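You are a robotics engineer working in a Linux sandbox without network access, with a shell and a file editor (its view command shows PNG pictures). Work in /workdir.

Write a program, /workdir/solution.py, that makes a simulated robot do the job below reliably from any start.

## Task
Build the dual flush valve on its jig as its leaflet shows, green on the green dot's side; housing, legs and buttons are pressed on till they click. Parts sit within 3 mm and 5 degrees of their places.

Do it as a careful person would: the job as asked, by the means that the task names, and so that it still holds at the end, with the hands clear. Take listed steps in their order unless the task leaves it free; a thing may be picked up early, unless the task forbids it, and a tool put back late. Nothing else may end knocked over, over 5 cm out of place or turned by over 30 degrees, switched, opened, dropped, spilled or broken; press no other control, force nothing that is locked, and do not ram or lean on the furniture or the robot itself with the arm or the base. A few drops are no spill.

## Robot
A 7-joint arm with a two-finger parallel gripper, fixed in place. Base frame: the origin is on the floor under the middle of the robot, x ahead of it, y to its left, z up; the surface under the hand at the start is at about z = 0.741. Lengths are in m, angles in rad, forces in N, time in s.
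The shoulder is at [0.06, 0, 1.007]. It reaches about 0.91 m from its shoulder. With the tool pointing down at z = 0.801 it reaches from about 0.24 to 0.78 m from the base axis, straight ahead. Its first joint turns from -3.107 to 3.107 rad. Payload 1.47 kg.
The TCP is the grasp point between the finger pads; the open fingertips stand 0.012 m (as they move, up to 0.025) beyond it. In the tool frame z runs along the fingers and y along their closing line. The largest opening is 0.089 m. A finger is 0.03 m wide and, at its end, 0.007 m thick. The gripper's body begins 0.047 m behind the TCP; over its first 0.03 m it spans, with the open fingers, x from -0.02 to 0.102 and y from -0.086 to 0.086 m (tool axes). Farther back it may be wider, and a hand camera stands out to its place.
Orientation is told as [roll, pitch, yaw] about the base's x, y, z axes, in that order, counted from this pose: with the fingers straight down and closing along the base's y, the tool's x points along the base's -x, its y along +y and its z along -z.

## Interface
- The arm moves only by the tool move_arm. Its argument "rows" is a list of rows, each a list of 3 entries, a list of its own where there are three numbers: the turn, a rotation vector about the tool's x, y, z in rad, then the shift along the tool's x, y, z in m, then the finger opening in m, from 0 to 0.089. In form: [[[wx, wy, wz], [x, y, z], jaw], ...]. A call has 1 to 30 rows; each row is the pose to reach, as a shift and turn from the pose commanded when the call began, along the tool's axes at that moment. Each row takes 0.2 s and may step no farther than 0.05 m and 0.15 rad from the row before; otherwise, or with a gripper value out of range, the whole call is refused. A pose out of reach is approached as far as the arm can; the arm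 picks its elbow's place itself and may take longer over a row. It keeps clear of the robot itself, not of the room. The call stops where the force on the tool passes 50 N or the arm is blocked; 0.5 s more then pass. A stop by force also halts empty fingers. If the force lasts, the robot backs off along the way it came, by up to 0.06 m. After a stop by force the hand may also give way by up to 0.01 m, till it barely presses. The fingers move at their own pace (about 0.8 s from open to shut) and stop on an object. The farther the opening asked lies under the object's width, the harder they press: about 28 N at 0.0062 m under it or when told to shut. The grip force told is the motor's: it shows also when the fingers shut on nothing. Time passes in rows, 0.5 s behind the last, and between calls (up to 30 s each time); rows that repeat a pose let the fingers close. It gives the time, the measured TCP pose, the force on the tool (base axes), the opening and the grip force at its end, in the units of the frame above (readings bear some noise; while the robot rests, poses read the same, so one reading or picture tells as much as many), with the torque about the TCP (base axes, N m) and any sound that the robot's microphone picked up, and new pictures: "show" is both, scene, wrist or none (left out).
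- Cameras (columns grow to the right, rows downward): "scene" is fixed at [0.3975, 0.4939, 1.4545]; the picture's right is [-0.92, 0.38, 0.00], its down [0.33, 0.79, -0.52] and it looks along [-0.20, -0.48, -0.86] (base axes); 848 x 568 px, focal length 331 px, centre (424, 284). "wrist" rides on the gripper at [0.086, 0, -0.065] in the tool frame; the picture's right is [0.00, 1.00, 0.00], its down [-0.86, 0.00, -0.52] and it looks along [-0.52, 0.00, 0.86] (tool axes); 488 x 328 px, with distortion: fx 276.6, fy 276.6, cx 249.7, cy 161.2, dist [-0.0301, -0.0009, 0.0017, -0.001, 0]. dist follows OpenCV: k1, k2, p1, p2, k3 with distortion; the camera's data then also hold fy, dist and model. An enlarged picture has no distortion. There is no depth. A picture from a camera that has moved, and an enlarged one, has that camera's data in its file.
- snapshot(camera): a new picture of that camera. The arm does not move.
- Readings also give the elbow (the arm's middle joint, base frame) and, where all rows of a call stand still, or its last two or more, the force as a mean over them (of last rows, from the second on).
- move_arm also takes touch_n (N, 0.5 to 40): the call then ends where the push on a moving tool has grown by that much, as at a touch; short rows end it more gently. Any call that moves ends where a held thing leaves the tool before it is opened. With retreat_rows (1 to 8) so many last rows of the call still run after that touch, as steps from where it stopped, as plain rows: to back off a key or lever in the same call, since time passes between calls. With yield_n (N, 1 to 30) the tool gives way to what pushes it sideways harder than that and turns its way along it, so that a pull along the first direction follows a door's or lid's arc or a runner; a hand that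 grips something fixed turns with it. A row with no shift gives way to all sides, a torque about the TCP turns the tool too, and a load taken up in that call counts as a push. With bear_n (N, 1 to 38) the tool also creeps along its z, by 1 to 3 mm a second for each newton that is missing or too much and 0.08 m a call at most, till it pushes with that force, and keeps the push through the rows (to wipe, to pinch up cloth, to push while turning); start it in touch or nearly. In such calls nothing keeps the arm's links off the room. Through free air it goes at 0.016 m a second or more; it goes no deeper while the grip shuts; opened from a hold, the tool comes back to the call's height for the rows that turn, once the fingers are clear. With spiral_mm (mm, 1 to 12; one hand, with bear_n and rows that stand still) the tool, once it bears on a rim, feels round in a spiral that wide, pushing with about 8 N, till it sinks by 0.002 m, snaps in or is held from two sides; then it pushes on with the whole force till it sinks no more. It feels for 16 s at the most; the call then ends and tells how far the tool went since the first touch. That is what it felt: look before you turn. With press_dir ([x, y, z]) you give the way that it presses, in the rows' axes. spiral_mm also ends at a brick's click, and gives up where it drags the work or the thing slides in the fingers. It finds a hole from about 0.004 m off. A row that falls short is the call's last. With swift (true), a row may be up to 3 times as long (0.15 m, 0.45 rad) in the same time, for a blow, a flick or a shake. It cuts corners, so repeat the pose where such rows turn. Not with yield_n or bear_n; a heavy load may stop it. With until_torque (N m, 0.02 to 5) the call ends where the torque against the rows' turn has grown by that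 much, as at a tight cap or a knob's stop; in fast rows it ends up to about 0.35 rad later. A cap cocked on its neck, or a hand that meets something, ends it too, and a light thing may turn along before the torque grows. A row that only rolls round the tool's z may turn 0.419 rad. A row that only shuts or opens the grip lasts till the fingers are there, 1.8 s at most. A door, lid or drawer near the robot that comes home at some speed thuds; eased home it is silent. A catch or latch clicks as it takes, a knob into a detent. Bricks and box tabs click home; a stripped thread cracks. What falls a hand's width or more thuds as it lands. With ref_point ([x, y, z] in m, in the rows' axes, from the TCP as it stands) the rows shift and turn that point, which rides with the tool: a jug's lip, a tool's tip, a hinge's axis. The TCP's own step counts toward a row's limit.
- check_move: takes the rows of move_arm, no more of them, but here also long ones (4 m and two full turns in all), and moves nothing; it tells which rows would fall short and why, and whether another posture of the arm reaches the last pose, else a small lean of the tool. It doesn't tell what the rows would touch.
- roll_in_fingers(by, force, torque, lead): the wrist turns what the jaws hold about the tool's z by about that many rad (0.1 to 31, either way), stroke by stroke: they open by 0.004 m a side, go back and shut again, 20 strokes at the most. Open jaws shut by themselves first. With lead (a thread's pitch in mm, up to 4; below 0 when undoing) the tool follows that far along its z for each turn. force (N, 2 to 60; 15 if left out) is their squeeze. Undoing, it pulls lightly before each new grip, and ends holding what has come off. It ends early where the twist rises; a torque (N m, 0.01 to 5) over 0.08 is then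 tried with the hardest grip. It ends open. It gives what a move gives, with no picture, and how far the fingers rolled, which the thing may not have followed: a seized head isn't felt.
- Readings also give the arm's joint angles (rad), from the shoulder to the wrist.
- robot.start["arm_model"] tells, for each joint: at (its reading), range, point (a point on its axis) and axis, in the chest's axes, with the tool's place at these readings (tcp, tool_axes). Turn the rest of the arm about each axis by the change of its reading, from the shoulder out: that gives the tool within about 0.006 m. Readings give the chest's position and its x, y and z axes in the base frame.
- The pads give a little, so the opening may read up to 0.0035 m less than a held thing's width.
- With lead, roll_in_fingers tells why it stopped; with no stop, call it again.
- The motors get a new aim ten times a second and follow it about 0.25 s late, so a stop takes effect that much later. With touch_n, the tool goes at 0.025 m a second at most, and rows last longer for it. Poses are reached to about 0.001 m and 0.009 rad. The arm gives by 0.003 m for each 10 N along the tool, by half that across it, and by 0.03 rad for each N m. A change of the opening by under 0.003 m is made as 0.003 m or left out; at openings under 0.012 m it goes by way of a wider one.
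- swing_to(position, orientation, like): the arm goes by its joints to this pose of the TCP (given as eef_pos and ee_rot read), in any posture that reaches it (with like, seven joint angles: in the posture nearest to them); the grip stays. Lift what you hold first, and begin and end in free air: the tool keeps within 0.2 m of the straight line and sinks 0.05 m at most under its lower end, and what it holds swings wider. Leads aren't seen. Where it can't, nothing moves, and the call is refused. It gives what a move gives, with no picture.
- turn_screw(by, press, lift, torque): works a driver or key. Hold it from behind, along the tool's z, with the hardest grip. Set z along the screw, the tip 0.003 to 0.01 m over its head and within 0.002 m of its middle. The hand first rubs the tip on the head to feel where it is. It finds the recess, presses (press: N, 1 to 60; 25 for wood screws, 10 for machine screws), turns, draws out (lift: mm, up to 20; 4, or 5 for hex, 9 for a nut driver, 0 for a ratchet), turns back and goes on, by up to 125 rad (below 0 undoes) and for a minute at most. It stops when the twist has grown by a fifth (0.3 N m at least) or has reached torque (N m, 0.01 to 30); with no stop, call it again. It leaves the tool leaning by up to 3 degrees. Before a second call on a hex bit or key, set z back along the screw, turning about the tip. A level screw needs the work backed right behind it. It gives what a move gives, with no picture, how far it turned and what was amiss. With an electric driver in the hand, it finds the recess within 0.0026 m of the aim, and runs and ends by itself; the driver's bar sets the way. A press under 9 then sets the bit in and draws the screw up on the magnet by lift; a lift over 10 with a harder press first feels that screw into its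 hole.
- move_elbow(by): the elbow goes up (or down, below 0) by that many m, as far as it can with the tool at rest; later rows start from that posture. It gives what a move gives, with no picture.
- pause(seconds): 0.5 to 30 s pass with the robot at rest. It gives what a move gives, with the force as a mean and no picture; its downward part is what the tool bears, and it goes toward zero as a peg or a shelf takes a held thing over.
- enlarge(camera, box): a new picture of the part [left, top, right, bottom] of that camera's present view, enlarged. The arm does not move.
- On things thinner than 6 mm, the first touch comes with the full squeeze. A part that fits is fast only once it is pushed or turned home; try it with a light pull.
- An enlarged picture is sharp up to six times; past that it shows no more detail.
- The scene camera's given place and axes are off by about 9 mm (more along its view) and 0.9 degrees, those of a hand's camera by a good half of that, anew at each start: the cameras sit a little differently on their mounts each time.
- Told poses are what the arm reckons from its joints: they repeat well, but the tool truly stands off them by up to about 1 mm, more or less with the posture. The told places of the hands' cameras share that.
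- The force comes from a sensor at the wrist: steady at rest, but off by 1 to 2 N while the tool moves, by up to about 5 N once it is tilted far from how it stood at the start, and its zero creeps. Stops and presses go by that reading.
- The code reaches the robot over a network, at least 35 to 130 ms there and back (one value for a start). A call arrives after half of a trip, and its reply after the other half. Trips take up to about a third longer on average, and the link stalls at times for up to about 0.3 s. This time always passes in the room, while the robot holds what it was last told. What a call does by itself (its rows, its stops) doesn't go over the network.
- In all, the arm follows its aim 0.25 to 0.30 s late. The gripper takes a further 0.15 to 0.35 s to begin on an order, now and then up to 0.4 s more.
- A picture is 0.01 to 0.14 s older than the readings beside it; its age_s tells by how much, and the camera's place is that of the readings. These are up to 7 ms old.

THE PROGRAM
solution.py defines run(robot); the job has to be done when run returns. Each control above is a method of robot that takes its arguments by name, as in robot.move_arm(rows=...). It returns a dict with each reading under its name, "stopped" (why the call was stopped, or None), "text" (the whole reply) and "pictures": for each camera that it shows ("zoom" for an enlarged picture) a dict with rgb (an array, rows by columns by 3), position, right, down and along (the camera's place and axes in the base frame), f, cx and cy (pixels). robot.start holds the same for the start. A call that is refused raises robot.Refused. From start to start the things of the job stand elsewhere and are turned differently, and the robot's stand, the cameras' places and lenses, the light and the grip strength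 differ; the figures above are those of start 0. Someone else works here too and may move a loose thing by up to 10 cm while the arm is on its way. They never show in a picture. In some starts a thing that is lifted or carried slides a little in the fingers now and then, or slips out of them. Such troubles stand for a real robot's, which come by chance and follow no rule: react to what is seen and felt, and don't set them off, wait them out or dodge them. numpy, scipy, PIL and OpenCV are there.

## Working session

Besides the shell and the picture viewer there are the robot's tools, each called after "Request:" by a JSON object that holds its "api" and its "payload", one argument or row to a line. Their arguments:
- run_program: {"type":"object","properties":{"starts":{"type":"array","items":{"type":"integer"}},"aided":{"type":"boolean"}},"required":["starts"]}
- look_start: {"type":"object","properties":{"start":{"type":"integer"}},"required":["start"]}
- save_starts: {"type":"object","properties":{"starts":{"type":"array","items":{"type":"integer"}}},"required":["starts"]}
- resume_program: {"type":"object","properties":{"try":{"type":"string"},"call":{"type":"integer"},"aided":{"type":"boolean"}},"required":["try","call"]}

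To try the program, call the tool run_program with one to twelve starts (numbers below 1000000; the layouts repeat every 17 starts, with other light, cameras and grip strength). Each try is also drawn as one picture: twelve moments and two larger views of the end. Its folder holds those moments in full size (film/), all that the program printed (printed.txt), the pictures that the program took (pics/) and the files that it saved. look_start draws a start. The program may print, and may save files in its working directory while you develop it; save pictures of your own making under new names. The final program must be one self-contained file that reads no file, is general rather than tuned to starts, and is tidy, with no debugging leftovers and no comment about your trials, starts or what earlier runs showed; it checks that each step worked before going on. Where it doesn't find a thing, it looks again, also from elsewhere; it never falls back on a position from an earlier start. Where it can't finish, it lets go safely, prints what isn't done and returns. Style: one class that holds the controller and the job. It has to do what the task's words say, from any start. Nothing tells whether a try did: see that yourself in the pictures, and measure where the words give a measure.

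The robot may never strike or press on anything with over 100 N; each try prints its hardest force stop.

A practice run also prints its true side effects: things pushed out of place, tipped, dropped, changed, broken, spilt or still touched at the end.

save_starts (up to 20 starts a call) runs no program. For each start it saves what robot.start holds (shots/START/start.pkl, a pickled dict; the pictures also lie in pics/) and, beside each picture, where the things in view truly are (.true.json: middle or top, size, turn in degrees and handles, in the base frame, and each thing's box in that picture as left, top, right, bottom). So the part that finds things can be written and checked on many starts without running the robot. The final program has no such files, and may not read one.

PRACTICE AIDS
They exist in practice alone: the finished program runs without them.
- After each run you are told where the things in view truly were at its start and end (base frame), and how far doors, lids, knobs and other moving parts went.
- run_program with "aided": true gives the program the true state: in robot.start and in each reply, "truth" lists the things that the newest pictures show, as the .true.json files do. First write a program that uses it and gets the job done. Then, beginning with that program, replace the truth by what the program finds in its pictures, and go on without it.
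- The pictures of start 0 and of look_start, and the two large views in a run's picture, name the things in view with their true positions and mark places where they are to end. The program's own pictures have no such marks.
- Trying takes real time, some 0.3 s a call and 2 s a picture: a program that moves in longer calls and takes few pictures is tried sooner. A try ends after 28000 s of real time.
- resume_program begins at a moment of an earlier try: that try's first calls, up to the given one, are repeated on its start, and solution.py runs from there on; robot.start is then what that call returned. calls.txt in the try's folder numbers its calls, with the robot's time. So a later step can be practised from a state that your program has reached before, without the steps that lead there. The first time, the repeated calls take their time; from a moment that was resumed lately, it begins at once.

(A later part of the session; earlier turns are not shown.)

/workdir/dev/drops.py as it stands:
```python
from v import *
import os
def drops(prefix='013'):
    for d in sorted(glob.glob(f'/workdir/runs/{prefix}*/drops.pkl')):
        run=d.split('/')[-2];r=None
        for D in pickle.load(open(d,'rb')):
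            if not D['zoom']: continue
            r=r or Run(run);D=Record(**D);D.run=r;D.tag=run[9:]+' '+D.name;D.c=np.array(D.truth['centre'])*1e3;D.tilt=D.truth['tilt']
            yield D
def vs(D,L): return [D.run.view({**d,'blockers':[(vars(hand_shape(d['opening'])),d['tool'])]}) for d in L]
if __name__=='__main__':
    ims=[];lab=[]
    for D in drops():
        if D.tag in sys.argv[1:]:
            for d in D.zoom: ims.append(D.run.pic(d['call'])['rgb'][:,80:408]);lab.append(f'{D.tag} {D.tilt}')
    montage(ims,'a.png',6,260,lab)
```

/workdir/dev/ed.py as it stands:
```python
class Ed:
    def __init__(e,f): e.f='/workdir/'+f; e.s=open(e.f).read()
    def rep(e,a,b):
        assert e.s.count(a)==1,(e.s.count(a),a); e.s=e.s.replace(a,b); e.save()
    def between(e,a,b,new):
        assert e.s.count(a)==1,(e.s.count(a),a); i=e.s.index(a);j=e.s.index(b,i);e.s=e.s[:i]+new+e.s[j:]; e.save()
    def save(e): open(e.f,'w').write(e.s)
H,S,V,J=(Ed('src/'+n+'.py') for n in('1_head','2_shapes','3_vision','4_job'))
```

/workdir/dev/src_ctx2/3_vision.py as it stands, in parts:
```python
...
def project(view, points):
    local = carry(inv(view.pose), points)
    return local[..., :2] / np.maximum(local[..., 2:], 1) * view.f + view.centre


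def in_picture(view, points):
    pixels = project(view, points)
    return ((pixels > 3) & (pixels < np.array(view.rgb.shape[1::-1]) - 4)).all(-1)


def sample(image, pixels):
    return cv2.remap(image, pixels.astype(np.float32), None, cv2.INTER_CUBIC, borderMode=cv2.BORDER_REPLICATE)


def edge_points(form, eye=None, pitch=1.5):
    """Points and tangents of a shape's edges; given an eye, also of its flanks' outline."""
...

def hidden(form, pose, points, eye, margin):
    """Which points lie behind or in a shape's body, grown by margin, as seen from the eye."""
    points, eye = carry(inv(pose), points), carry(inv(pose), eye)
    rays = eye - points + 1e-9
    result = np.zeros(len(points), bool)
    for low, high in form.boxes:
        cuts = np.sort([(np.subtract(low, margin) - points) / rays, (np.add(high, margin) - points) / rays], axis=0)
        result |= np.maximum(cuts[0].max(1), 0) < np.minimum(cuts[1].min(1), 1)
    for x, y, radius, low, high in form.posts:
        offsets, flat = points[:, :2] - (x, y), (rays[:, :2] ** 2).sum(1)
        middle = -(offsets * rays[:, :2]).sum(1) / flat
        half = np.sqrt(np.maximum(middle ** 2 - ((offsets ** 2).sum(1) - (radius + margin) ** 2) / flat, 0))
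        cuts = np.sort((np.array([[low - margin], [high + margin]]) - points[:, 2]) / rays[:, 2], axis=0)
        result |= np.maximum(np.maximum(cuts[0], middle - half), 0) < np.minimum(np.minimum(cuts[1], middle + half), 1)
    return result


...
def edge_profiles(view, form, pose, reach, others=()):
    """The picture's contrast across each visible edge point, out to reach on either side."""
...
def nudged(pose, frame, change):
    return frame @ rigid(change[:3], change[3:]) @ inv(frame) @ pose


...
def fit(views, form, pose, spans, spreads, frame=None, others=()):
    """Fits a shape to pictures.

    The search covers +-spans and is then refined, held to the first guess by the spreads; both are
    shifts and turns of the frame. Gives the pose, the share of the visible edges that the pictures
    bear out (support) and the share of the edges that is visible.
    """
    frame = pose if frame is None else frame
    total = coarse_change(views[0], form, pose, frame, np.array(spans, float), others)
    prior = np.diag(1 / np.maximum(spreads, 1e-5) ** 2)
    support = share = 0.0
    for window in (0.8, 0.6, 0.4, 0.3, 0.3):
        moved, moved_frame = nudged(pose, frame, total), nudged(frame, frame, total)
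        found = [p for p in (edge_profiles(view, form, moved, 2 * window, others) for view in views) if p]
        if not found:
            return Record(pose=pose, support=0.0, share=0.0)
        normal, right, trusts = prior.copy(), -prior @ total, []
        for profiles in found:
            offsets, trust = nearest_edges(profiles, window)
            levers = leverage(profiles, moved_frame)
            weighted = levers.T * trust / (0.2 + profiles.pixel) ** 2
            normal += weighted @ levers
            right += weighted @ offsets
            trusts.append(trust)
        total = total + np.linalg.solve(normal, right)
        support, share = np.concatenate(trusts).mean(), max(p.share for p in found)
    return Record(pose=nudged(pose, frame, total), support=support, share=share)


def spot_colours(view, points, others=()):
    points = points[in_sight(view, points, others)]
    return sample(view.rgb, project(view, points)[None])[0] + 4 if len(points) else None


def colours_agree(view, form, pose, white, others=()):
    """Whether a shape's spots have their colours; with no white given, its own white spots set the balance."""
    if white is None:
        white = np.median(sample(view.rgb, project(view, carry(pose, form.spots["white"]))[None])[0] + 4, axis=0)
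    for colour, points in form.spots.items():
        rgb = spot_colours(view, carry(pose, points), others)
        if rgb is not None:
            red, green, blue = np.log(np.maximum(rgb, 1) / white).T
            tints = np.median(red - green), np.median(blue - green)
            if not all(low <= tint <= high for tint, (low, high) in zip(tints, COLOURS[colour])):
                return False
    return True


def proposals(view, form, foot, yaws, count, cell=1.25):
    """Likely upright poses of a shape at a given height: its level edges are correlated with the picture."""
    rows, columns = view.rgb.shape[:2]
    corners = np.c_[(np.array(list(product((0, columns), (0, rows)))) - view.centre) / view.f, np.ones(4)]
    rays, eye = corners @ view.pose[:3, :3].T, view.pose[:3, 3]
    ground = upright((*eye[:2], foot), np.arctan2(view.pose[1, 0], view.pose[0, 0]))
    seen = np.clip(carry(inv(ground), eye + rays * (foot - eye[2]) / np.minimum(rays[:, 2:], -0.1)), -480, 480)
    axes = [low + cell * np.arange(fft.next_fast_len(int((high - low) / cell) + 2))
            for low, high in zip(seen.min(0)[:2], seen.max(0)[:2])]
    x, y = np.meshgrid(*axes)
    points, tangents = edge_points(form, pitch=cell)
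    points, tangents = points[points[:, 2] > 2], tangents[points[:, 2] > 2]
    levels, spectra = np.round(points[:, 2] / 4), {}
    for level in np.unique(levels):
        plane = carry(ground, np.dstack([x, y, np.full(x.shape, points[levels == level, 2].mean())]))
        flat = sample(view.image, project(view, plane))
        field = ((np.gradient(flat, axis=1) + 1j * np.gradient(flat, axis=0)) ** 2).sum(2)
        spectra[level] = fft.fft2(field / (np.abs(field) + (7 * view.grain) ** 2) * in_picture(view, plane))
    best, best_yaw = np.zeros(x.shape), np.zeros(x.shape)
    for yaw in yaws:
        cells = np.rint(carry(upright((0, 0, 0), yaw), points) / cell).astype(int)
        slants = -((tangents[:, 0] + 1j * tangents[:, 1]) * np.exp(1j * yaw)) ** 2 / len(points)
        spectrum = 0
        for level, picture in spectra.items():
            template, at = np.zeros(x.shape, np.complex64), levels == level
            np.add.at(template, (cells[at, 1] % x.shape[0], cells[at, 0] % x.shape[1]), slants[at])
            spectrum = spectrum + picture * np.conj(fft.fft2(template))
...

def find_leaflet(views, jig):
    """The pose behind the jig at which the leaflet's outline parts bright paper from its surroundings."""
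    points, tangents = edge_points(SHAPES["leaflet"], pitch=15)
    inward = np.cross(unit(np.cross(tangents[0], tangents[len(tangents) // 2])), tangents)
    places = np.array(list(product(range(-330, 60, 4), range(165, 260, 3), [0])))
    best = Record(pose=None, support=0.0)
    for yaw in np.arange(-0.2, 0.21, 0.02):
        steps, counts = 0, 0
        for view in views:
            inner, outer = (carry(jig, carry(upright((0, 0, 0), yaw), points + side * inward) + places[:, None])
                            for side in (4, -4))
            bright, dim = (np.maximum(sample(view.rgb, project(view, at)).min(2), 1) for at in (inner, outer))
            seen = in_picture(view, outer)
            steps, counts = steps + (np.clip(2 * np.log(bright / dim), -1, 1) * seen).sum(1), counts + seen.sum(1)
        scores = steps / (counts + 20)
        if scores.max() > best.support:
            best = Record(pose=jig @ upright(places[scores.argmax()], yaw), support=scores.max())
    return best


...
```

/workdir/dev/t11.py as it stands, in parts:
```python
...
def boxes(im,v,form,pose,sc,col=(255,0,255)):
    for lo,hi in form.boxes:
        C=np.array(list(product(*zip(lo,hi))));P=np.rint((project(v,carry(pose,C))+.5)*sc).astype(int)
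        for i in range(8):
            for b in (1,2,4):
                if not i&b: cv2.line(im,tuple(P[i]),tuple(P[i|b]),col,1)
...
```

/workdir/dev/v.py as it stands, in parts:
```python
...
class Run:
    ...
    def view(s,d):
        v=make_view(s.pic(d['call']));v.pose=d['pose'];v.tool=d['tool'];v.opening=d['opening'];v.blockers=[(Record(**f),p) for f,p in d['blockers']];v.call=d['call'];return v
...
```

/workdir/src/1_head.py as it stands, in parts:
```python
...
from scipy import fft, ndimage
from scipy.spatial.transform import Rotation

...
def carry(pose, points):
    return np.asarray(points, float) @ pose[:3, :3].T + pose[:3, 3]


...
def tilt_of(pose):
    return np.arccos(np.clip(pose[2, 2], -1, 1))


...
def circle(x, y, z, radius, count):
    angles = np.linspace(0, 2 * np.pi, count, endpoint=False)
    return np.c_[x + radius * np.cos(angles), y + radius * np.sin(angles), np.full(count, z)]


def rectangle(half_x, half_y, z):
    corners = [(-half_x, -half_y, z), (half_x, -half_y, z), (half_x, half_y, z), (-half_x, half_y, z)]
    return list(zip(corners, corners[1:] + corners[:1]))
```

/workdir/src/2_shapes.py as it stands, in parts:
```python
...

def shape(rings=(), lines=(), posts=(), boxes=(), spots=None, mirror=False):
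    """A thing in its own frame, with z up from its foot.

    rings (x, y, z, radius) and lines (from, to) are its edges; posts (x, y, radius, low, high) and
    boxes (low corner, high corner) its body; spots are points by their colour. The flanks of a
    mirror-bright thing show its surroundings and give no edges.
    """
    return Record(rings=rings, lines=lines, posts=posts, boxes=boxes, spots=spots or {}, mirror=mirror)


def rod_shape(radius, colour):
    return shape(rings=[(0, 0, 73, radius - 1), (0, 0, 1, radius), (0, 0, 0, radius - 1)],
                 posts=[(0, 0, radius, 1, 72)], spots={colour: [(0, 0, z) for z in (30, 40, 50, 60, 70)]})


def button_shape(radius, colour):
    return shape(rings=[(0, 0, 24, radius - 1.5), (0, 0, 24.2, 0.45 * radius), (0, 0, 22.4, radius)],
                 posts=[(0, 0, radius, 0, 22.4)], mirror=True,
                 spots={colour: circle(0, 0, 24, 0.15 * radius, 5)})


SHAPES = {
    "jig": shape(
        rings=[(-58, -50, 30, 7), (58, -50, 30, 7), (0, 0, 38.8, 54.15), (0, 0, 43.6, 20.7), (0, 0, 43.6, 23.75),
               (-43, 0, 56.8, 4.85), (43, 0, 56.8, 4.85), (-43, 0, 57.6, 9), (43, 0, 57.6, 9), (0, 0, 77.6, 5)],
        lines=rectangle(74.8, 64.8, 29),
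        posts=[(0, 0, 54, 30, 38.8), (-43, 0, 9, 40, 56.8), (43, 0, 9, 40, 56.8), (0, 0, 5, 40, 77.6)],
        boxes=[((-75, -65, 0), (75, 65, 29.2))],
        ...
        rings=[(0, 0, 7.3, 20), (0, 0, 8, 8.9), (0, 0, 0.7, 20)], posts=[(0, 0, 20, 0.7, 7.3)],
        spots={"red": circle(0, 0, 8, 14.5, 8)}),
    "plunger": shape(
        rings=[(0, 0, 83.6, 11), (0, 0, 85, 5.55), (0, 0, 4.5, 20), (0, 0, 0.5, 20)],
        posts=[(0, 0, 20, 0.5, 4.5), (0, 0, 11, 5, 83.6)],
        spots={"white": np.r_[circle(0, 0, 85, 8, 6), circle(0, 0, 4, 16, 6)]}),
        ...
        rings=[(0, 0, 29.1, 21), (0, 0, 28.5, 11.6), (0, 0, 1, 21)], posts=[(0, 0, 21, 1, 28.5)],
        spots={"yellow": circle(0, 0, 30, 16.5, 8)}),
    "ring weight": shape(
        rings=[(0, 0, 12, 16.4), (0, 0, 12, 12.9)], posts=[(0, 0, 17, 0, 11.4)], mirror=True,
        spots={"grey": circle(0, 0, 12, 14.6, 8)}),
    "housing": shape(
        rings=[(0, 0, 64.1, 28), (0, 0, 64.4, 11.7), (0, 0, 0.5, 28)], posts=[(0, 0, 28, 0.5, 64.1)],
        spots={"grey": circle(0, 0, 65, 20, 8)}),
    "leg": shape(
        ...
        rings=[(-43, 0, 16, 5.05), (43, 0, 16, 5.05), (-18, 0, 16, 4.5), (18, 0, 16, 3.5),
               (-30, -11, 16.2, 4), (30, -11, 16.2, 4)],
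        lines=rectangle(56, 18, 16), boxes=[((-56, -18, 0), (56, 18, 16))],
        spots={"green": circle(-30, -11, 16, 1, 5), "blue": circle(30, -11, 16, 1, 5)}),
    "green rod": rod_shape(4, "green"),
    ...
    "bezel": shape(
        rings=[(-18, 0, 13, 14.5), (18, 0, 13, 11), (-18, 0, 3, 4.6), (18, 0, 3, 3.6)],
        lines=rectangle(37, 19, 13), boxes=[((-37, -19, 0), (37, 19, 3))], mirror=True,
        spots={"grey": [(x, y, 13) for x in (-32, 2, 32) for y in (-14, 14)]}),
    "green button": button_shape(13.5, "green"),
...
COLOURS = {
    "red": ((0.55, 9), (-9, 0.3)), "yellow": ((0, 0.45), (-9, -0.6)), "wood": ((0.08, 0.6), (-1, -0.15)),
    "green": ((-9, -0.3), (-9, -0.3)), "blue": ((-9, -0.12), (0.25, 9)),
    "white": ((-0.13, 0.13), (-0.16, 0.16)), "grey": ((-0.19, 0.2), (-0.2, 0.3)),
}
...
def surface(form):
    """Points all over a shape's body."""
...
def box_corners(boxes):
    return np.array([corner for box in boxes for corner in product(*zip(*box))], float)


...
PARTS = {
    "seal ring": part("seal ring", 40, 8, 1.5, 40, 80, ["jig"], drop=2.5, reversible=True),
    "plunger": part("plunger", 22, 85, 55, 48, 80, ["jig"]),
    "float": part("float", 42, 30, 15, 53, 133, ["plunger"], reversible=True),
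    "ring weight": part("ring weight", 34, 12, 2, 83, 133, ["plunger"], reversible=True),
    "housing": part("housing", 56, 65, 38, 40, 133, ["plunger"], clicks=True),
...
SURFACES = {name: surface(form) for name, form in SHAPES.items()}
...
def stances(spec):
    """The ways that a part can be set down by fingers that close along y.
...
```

View /workdir/dev/a.png

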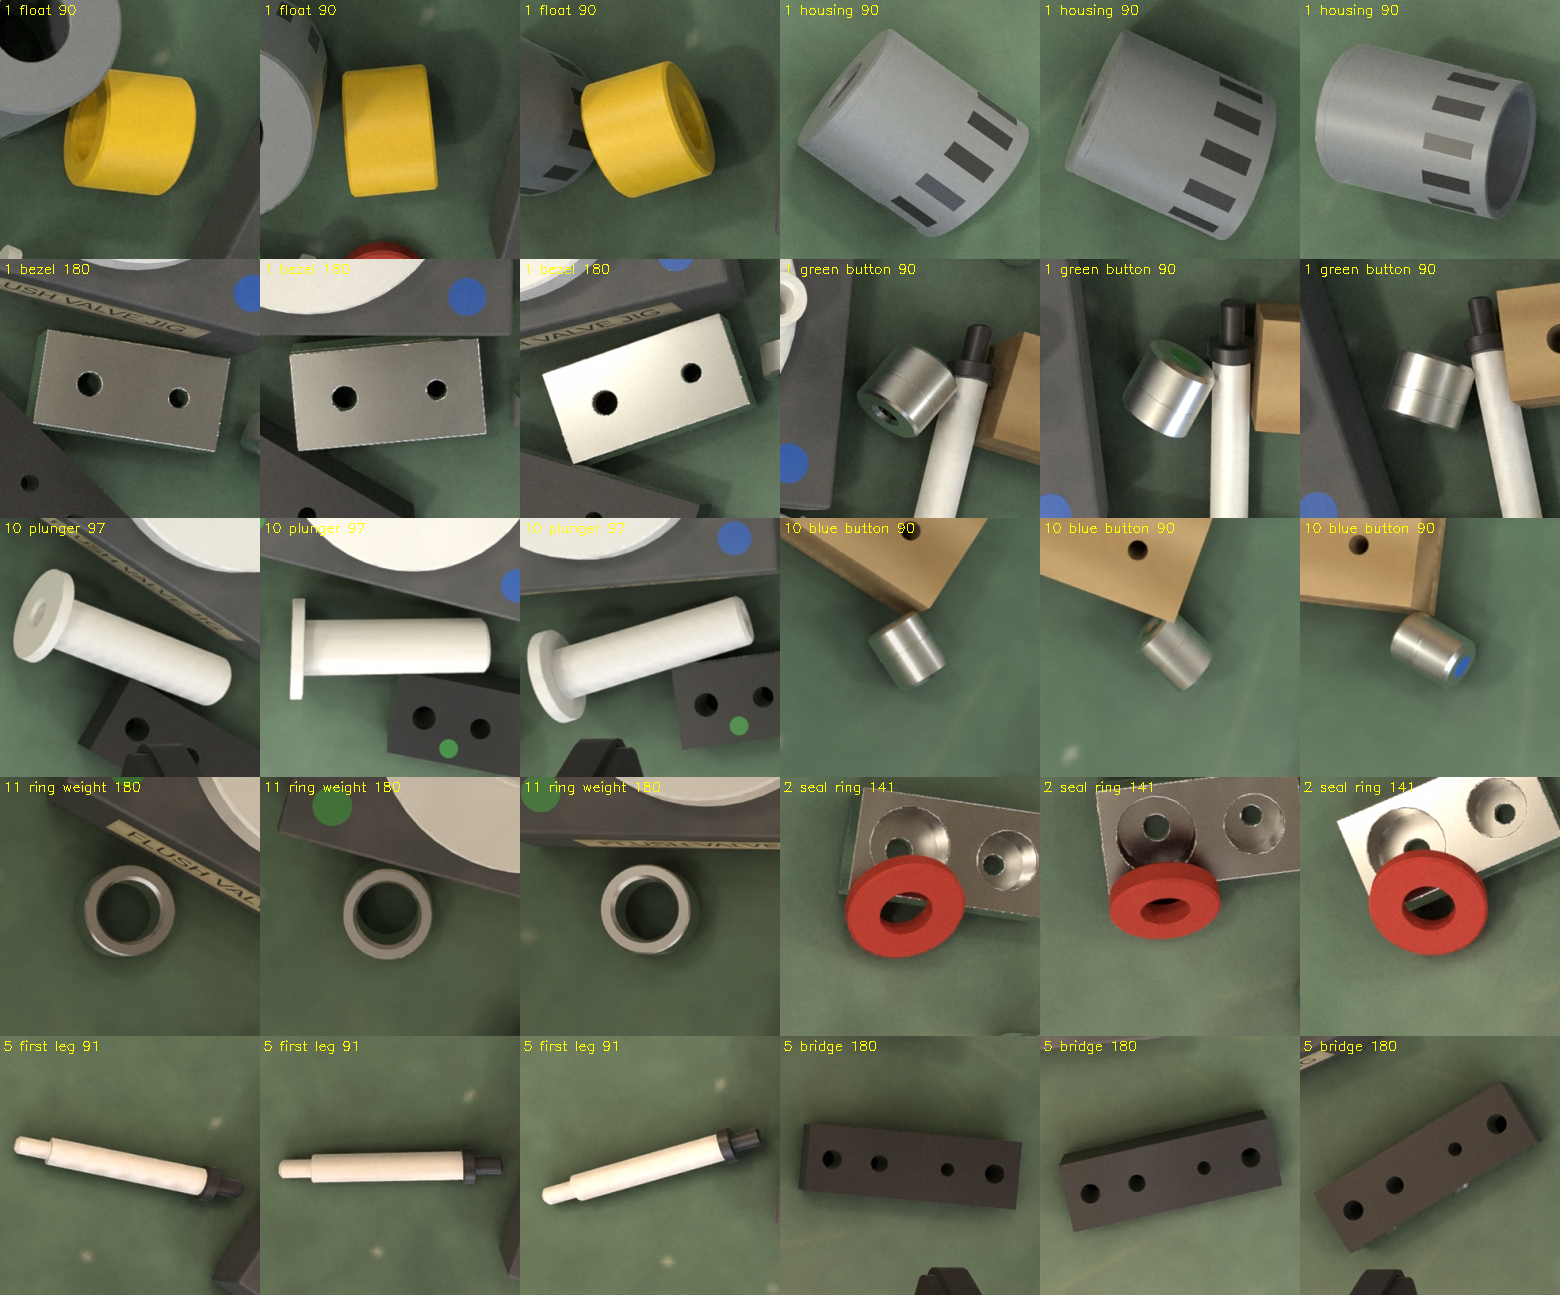

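```bash
cd /workdir/dev; python3 - <<'E'
from ed import *
S.between("def shape(","def rod_shape",'''def shape(rings=(), lines=(), posts=(), boxes=(), spots=None, mirror=False, underside=(), tint="grey"):
    """A thing in its own frame, with z up from its foot.

    rings (x, y, z, radius) and lines (from, to) are its edges, and the rings of its underside show only
    once it has fallen over. posts (x, y, radius, low, high) and boxes (low corner, high corner) are its
    body, tint is the body's colour and spots are points by their colour. The flanks of a mirror-bright
    thing show its surroundings and give no edges.
    """
    return Record(rings=rings, lines=lines, posts=posts, boxes=boxes, spots=spots or {}, mirror=mirror,
                  underside=underside, tint=tint)


def from_all_sides(form):
    """A shape with the edges that it shows when it lies in any way."""
    lines = [line for start, end in form.lines
             for line in ((start, end), ((*start[:2], 0), (*end[:2], 0)), ((*start[:2], 0), start))]
    return shape([*form.rings, *form.underside], lines, form.posts, form.boxes, form.spots, tint=form.tint)


''')
S.rep("posts=[(0, 0, radius, 1, 72)], spots={colour: [(0, 0, z) for z in (30, 40, 50, 60, 70)]})","posts=[(0, 0, radius, 1, 72)], spots={colour: [(0, 0, z) for z in range(30, 71, 10)]}, tint=colour)")
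S.rep('''posts=[(0, 0, radius, 0, 22.4)], mirror=True,
                 spots={colour: circle(0, 0, 24, 0.15 * radius, 5)})''','''underside=[(0, 0, 10, radius), (0, 0, 0.5, radius), (0, 0, 0, 0.35 * radius)],
                 posts=[(0, 0, radius, 0, 22.4)], mirror=True, spots={colour: circle(0, 0, 24, 0.15 * radius, 5)})''')
S.rep('''        spots={"red": circle(0, 0, 8, 14.5, 8)}),''','''        underside=[(0, 0, 0, 8.9)], spots={"red": circle(0, 0, 8, 14.5, 8)}, tint="red"),''')
S.rep('''        posts=[(0, 0, 20, 0.5, 4.5), (0, 0, 11, 5, 83.6)],''','''        underside=[(0, 0, 0, 6.5)], posts=[(0, 0, 20, 0.5, 4.5), (0, 0, 11, 5, 83.6)],''')
S.rep('''        spots={"yellow": circle(0, 0, 30, 16.5, 8)}),''','''        underside=[(0, 0, 0, 13), (0, 0, 30, 13)], spots={"yellow": circle(0, 0, 30, 16.5, 8)}, tint="yellow"),''')
S.rep('''        spots={"grey": circle(0, 0, 12, 14.6, 8)}),''','''        underside=[(0, 0, 0, 16.4), (0, 0, 0, 12.9)], spots={"grey": circle(0, 0, 12, 14.6, 8)}),''')
S.rep('''        spots={"grey": circle(0, 0, 65, 20, 8)}),''','''        underside=[(0, 0, 0, 25), (0, 0, 5, 28), (0, 0, 21, 28)], spots={"grey": circle(0, 0, 65, 20, 8)}),''')
S.rep('''               (-30, -11, 16.2, 4), (30, -11, 16.2, 4)],
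''','''               (-30, -11, 16.2, 4), (30, -11, 16.2, 4)],
        underside=[(-43, 0, 0, 5.05), (43, 0, 0, 5.05), (-18, 0, 0, 4.5), (18, 0, 0, 3.5)],
''')
S.rep('''(-18, 0, 3, 4.6), (18, 0, 3, 3.6)],
''','''(-18, 0, 3, 4.6), (18, 0, 3, 3.6)],
        underside=[(-18, 0, 0, 4.7), (18, 0, 0, 3.7)],
''')
S.rep('''        lines=rectangle(74.8, 64.8, 29),
''','''        lines=rectangle(74.8, 64.8, 29), underside=[(0, 0, 30, 54)],
''')
V.rep('''def hidden(form, pose, points, eye, margin):
    """Which points lie behind or in a shape's body, grown by margin, as seen from the eye."""''','''def hidden(form, pose, points, eye, margin):
    """Which points lie behind or in a shape's body, grown by margin, as seen from the eye (or one eye each)."""''')
V.rep('''    support = share = 0.0
''','''    found = trusts = []
''')
V.rep("return Record(pose=pose, support=0.0, share=0.0)","return Record(pose=pose, support=0.0, share=0.0, count=0)")
V.rep('''        support, share = np.concatenate(trusts).mean(), max(p.share for p in found)
    return Record(pose=nudged(pose, frame, total), support=support, share=share)
''','''    trust = np.concatenate(trusts)
    return Record(pose=nudged(pose, frame, total), support=trust.mean(), share=max(p.share for p in found),
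                  count=len(trust))
''')
V.rep('''bear out (support) and the share of the edges that is visible.''','''bear out (support), the share of the edges that is visible, and the count of their points.''')
V.between("def colours_agree","def proposals",'''def has_colour(rgb, colour, white):
    red, green, blue = np.moveaxis(np.log(np.maximum(rgb, 1) / white), -1, 0)
    return np.all([(low <= tint) & (tint <= high)
                   for tint, (low, high) in zip((red - green, blue - green), COLOURS[colour])], axis=0)


def colours_agree(view, form, pose, white, others=()):
    """Whether a shape's spots have their colours; with no white given, its own white spots set the balance."""
    if white is None:
        white = np.median(sample(view.rgb, project(view, carry(pose, form.spots["white"]))[None])[0] + 4, axis=0)
    seen = {colour: spot_colours(view, carry(pose, points), others) for colour, points in form.spots.items()}
    return all(rgb is None or has_colour(rgb, colour, white).mean() >= 0.5 for colour, rgb in seen.items())


def edge_field(image, faint):
    """An image's edges as complex numbers with twice the gradient's angle, and a size that levels off at 1."""
    field = ((np.gradient(image, axis=1) + 1j * np.gradient(image, axis=0)) ** 2).sum(2)
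    return field / (np.abs(field) + faint ** 2)


''')
V.between("        flat = sample(view.image, project(view, plane))","    best, best_yaw",'''        field = edge_field(sample(view.image, project(view, plane)), 7 * view.grain)
        spectra[level] = fft.fft2(field * in_picture(view, plane))
''')
V.rep('''def find_leaflet(''','''def clues(view, tint, white, known, table):
    """Maps of a picture: the edges that no known thing accounts for, a colour, and what the hand leaves free."""
    pixel = (view.pose[2, 3] - table) / view.f
    explained, free = np.zeros(view.rgb.shape[:2], np.uint8), np.ones(view.rgb.shape[:2], np.uint8)
    for form, pose in known:
        edges = edge_profiles(view, from_all_sides(form), pose, 0) if form.spots else None
        for centre in project(view, edges.points) if edges else ():
            cv2.circle(explained, np.rint(centre).astype(int), int(2.2 / pixel), 1, -1)
    for form, pose in view.blockers:
        for box in form.boxes[:8]:
            cv2.fillConvexPoly(free, cv2.convexHull(project(view, carry(pose, box_corners([box]))).astype(int)), 0)
    free = ndimage.minimum_filter(free, 7, mode="constant")
    return Record(edges=edge_field(view.image, 4 * view.grain) * free * (1 - explained), free=free, pixel=pixel,
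                  colour=has_colour(view.rgb + 4, tint, white) * free)


def likeness(view, maps, form, poses, blur):
    """For many poses of a shape at once, how well a picture's blurred clues match its edges and its colour."""
    spread = blur / maps.pixel
    edges = spread * ndimage.gaussian_filter(maps.edges, spread, truncate=2.5)
    edges, colour = edges / (np.abs(edges) + 0.7), ndimage.gaussian_filter(1.0 * maps.colour, spread / 3)
    body = surface(form)
    body = body.mean(0) + 0.75 * (body - body.mean(0))[np.linspace(0, len(body) - 1, 16).astype(int)]
    points, tangents = edge_points(form, (400, 0, 0))
    points, tangents = points[::len(points) // 48], tangents[::len(points) // 48]
    scores = []
    for local in np.array_split((inv(view.pose) @ poses).astype(np.float32), len(poses) // 4000 + 1):
        eyes = -np.einsum("nij,ni->nj", local[:, :3, :3], local[:, :3, 3])
        if not form.lines:
            facing = Rotation.from_rotvec(np.outer(np.arctan2(eyes[:, 1], eyes[:, 0]), (0, 0, 1)))
            local[:, :3, :3], eyes = local[:, :3, :3] @ facing.as_matrix(), facing.inv().apply(eyes)
        x, y, z = np.moveaxis(local[:, :3, :3] @ np.float32(np.r_[points, points + tangents, body].T) + local[:, :3, 3:], 1, 0)
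        pixels = (x + 1j * y) * (view.f / z) + np.complex64(complex(*view.centre + 0.5))
        cells = np.ravel_multi_index((pixels.imag.astype(int), pixels.real.astype(int)), edges.shape, mode="clip")
        on_edges, ahead, on_body = np.split(np.arange(cells.shape[1]), (len(points), 2 * len(points)))
        slants = (pixels[:, ahead] - pixels[:, on_edges]) ** 2
        weights = np.sqrt(np.abs(slants))
        if len(poses) < 50000:
            weights *= ~hidden(form, np.eye(4), np.tile(points, (len(eyes), 1)), np.repeat(eyes, len(points), axis=0),
                               -0.3).reshape(weights.shape)
        match = -(edges.flat[cells[:, on_edges]] * slants.conj()).real / (np.abs(slants) + 1e-6)
        match += 0.2 * (maps.free.flat[cells[:, on_edges]] == 0)
        tinted = np.maximum(colour.flat[cells[:, on_body]], maps.free.flat[cells[:, on_body]] == 0).mean(1)
        scores.append((match * weights).sum(1) / (weights.sum(1) + 1e-6) * np.minimum(0.3 + tinted, 1))
    return np.concatenate(scores)


def sift(views, maps, form, middles, middle, random):
    """Breeds a crowd of guesses at a fallen part's pose down to the likeliest few, best first.

    The guesses are poses of the part's middle.
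    """
    size = norm(surface(form) - middle[:3, 3], axis=1).max()
    for blur, kin, count in ((3, 4, 600), (3, 4, 300), (2.5, 5, 200), (2, 6, 120), (1.5, 6, 80), (1.2, 6, 60),
                             (1, 6, 50), (1, 1, 6)):
        scores = np.mean([likeness(*both, form, middles @ inv(middle), blur) for both in zip(views, maps)], axis=0)
        kept = []
        for index in np.argsort(-scores)[:20 * count if kin > 1 else None]:
            if len(kept) < count and (norm(middles[kept, :3, 3] - middles[index, :3, 3], axis=1) < 12).sum() < kin:
                kept.append(index)
        best = [Record(pose=middles[index] @ inv(middle), support=scores[index]) for index in kept]
        middles = np.repeat(middles[kept], 6000 // count, axis=0)
        steps = random.normal(0, blur, (len(middles), 6)) * random.random((len(middles), 1))
        steps[::6000 // count] = 0
        middles[:, :3, 3] += steps[:, :3] * (1.3, 1.3, 2)
        middles[:, :3, :3] = Rotation.from_rotvec(steps[:, 3:] * (2.5, 2.5, 1.3) / size).as_matrix() @ middles[:, :3, :3]
    return best


def scatter(name, supports, count, random):
    """Poses of a part's middle as it might lie or lean on the supporting points."""
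    spec = PARTS[name]
    rests = np.array([stance.pose[:3, :3] for stance in stances(spec)])
    if spec.peg:
        rests = rests[1::2]
    leans = random.normal(0, 0.4, (count, 3)) * (random.random((count, 1)) < 0.4)
    middles = np.tile(np.eye(4), (count, 1, 1))
    middles[:, :3, :3] = (Rotation.from_rotvec(np.outer(random.uniform(-np.pi, np.pi, count), (0, 0, 1)))
                          * Rotation.from_rotvec(leans)).as_matrix() @ random.choice(rests, count)
    hull = SURFACES[name][ConvexHull(SURFACES[name]).vertices] - spec.middle[:3, 3]
    middles[:, :3, 3] = random.choice(supports, count)
    middles[:, 2, 3] -= (np.float32(middles[:, 2, :3]) @ np.float32(hull.T)).min(1)
    return middles


def find_leaflet(''')
H.rep("from scipy.spatial.transform","from scipy.spatial import ConvexHull\nfrom scipy.spatial.transform")
E
cat > t18.py <<'E'
from drops import *
import time
def supports(D,views):
    bench=D.places['bench'];grid=carry(bench,np.array(list(product(range(-560,560,2),range(-260,290,2),[0]))))
    tops=np.vstack([carry(p,SURFACES[n]) for n,p in D.places.items() if n not in('bench','leaflet')])
    P=np.vstack([grid]+[tops]*2)
    x,y,_=carry(inv(D.places['leaflet']),P).T;P=P[(abs(x)>210)|(y<-95)]
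    return P[np.any([in_picture(v,P) for v in views],0)]
if __name__=='__main__':
  k,m=map(int,sys.argv[1:3])
  for i,D in enumerate(drops()):
    if i%m!=k or sys.argv[3:] and D.tag not in sys.argv[3:]: continue
    t0=time.time();V=vs(D,D.over);rng=np.random.default_rng(0);form=from_all_sides(SHAPES[D.name]);known=[(SHAPES[n],p) for n,p in D.places.items() if n!=D.name]
    maps=[clues(v,form.tint,D.white,known,D.table) for v in V];mid=PARTS[D.name].middle
    R=sift(V,maps,form,scatter(D.name,supports(D,V),300000,rng),mid,rng)
    E=[norm((r.pose@mid)[:3,3]-D.c) for r in R];rank=[j for j,e in enumerate(E) if e<15]
    print(D.tag,D.tilt,'%.0fs'%(time.time()-t0),'OK' if rank[:1]==[0] else 'RANK%s'%rank[:1],' '.join('%.2f/%.0f/%.0f'%(r.support,e,np.degrees(tilt_of(r.pose))) for r,e in list(zip(R,E))[:2 if rank[:1]==[0] else 4]),flush=True)
E
export OMP_NUM_THREADS=1 OPENBLAS_NUM_THREADS=1; python3 t18.py 0 2 > o1 2>&1 & python3 t18.py 1 2 > o2 2>&1; wait; cat o1 o2 | sort -k2,3
```

```text
10 bezel 0 4s RANK[] 0.40/194/76 0.39/172/79 0.39/171/79 0.38/159/79
1 bezel 180 4s RANK[] 0.40/104/65 0.39/110/64 0.38/91/118 0.38/115/63
11 bezel 90 4s RANK[] 0.38/187/81 0.38/205/80 0.38/153/80 0.37/190/81
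1 blue button 90 5s RANK[3] 0.36/194/120 0.33/192/119 0.33/203/119 0.32/11/81
10 blue button 90 5s RANK[] 0.31/121/83 0.31/119/81 0.30/113/76 0.30/111/79
11 blue button 90 6s RANK[1] 0.34/182/62 0.32/7/100 0.32/7/74 0.32/205/103
7 blue button 0 4s RANK[] 0.32/280/65 0.29/267/64 0.28/291/62 0.28/331/114
1 blue rod 90 4s RANK[] 0.30/275/64 0.30/269/64 0.28/283/65 0.27/141/100
10 blue rod 90 4s OK 0.31/14/93 0.27/361/100
11 blue rod 90 4s RANK[] 0.31/87/91 0.30/81/91 0.28/181/54 0.28/230/80
2 blue rod 90 4s RANK[] 0.29/315/61 0.28/46/69 0.28/319/60 0.28/45/69
5 blue rod 90 5s RANK[] 0.28/295/115 0.28/304/114 0.28/316/114 0.28/287/115
7 blue rod 90 4s RANK[] 0.27/90/112 0.27/52/111 0.27/60/111 0.27/74/111
10 bridge 0 4s RANK[1] 0.38/199/103 0.37/9/169 0.37/90/90 0.37/234/102
1 bridge 163 4s RANK[] 0.41/121/64 0.37/112/64 0.37/147/71 0.35/146/111
11 bridge 180 4s RANK[] 0.37/145/77 0.37/134/72 0.36/131/72 0.36/142/76
5 bridge 180 4s RANK[] 0.38/151/101 0.35/110/78 0.35/107/75 0.35/152/101
7 bridge 180 4s RANK[] 0.39/156/63 0.39/171/64 0.38/157/63 0.38/154/63
2 bridge 90 4s RANK[] 0.41/113/105 0.38/117/77 0.37/100/76 0.37/100/76
1 first leg 0 6s RANK[] 0.22/200/107 0.22/222/90 0.22/190/109 0.22/217/90
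10 first leg 98 6s RANK[] 0.27/78/98 0.26/176/82 0.25/344/87 0.25/60/95
11 first leg 91 6s RANK[] 0.27/367/34 0.27/369/35 0.26/373/32 0.25/362/51
2 first leg 91 6s RANK[] 0.26/42/34 0.25/52/36 0.24/79/105 0.23/454/116
5 first leg 91 6s RANK[] 0.27/267/116 0.24/397/71 0.24/262/116 0.23/538/50
10 float 0 4s OK 0.39/11/8 0.38/23/171
2 float 23 4s OK 0.44/5/24 0.40/8/26
1 float 90 5s RANK[] 0.29/495/54 0.23/236/114 0.23/392/83 0.23/401/83
1 green button 90 4s RANK[] 0.42/87/92 0.41/91/93 0.38/91/92 0.35/84/93
10 green button 90 4s RANK[] 0.34/232/115 0.33/238/108 0.33/220/71 0.33/216/60
11 green button 0 4s RANK[] 0.38/260/74 0.36/254/75 0.33/236/73 0.32/227/75
7 green button 90 4s RANK[] 0.32/206/66 0.31/213/66 0.30/199/66 0.29/195/65
1 green rod 90 4s OK 0.30/3/89 0.30/277/62
10 green rod 68 4s RANK[] 0.28/353/90 0.27/376/103 0.27/172/97 0.27/174/99
11 green rod 90 4s RANK[] 0.32/270/91 0.29/282/86 0.28/227/78 0.28/240/80
2 green rod 103 4s OK 0.31/14/95 0.29/2/85
5 green rod 90 4s RANK[] 0.29/249/94 0.28/254/95 0.28/289/107 0.28/303/106
7 green rod 90 4s OK 0.29/6/85 0.28/14/103
11 housing 0 4s RANK[] 0.30/147/90 0.29/107/95 0.29/266/111 0.29/296/105
1 housing 90 4s RANK[] 0.31/92/93 0.31/90/93 0.31/93/93 0.31/103/92
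2 housing 90 4s RANK[] 0.24/382/87 0.23/358/149 0.23/403/109 0.23/398/91
1 plunger 97 5s RANK[] 0.34/204/24 0.32/264/115 0.31/220/8 0.31/577/51
10 plunger 97 5s OK 0.37/4/97 0.35/16/71
11 plunger 97 5s RANK[] 0.36/230/21 0.35/233/21 0.33/305/107 0.31/231/19
2 plunger 97 5s RANK[] 0.31/441/93 0.30/433/98 0.28/419/30 0.27/380/98
1 ring weight 180 4s RANK[] 0.38/196/61 0.34/218/113 0.33/195/62 0.33/209/115
10 ring weight 0 5s RANK[] 0.42/157/78 0.39/180/106 0.37/183/101 0.36/168/86
11 ring weight 180 4s RANK[] 0.35/129/98 0.33/164/80 0.32/381/79 0.32/134/90
2 ring weight 180 4s RANK[] 0.33/134/128 0.32/126/128 0.31/141/130 0.31/124/50
1 seal ring 0 4s RANK[] 0.29/147/73 0.28/146/73 0.28/148/74 0.26/261/74
10 seal ring 0 4s OK 0.51/2/5 0.48/11/16
11 seal ring 0 4s RANK[] 0.31/322/69 0.30/315/71 0.29/338/68 0.28/308/113
2 seal ring 141 4s OK 0.38/4/39 0.37/10/38
1 second leg 72 6s RANK[] 0.29/63/95 0.24/81/89 0.23/214/120 0.23/184/48
10 second leg 91 6s RANK[] 0.33/38/130 0.33/21/109 0.29/176/121 0.29/186/121
11 second leg 91 6s RANK[] 0.28/348/156 0.27/350/156 0.27/349/153 0.26/277/91
2 second leg 91 6s RANK[] 0.27/138/160 0.25/211/102 0.24/226/99 0.24/225/101
5 second leg 91 6s OK 0.30/15/104 0.30/2/92
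```

```bash
cd /workdir; wc -l src/*
```

```text
   90 src/1_head.py
  206 src/2_shapes.py
  373 src/3_vision.py
  594 src/4_job.py
 1263 total
```

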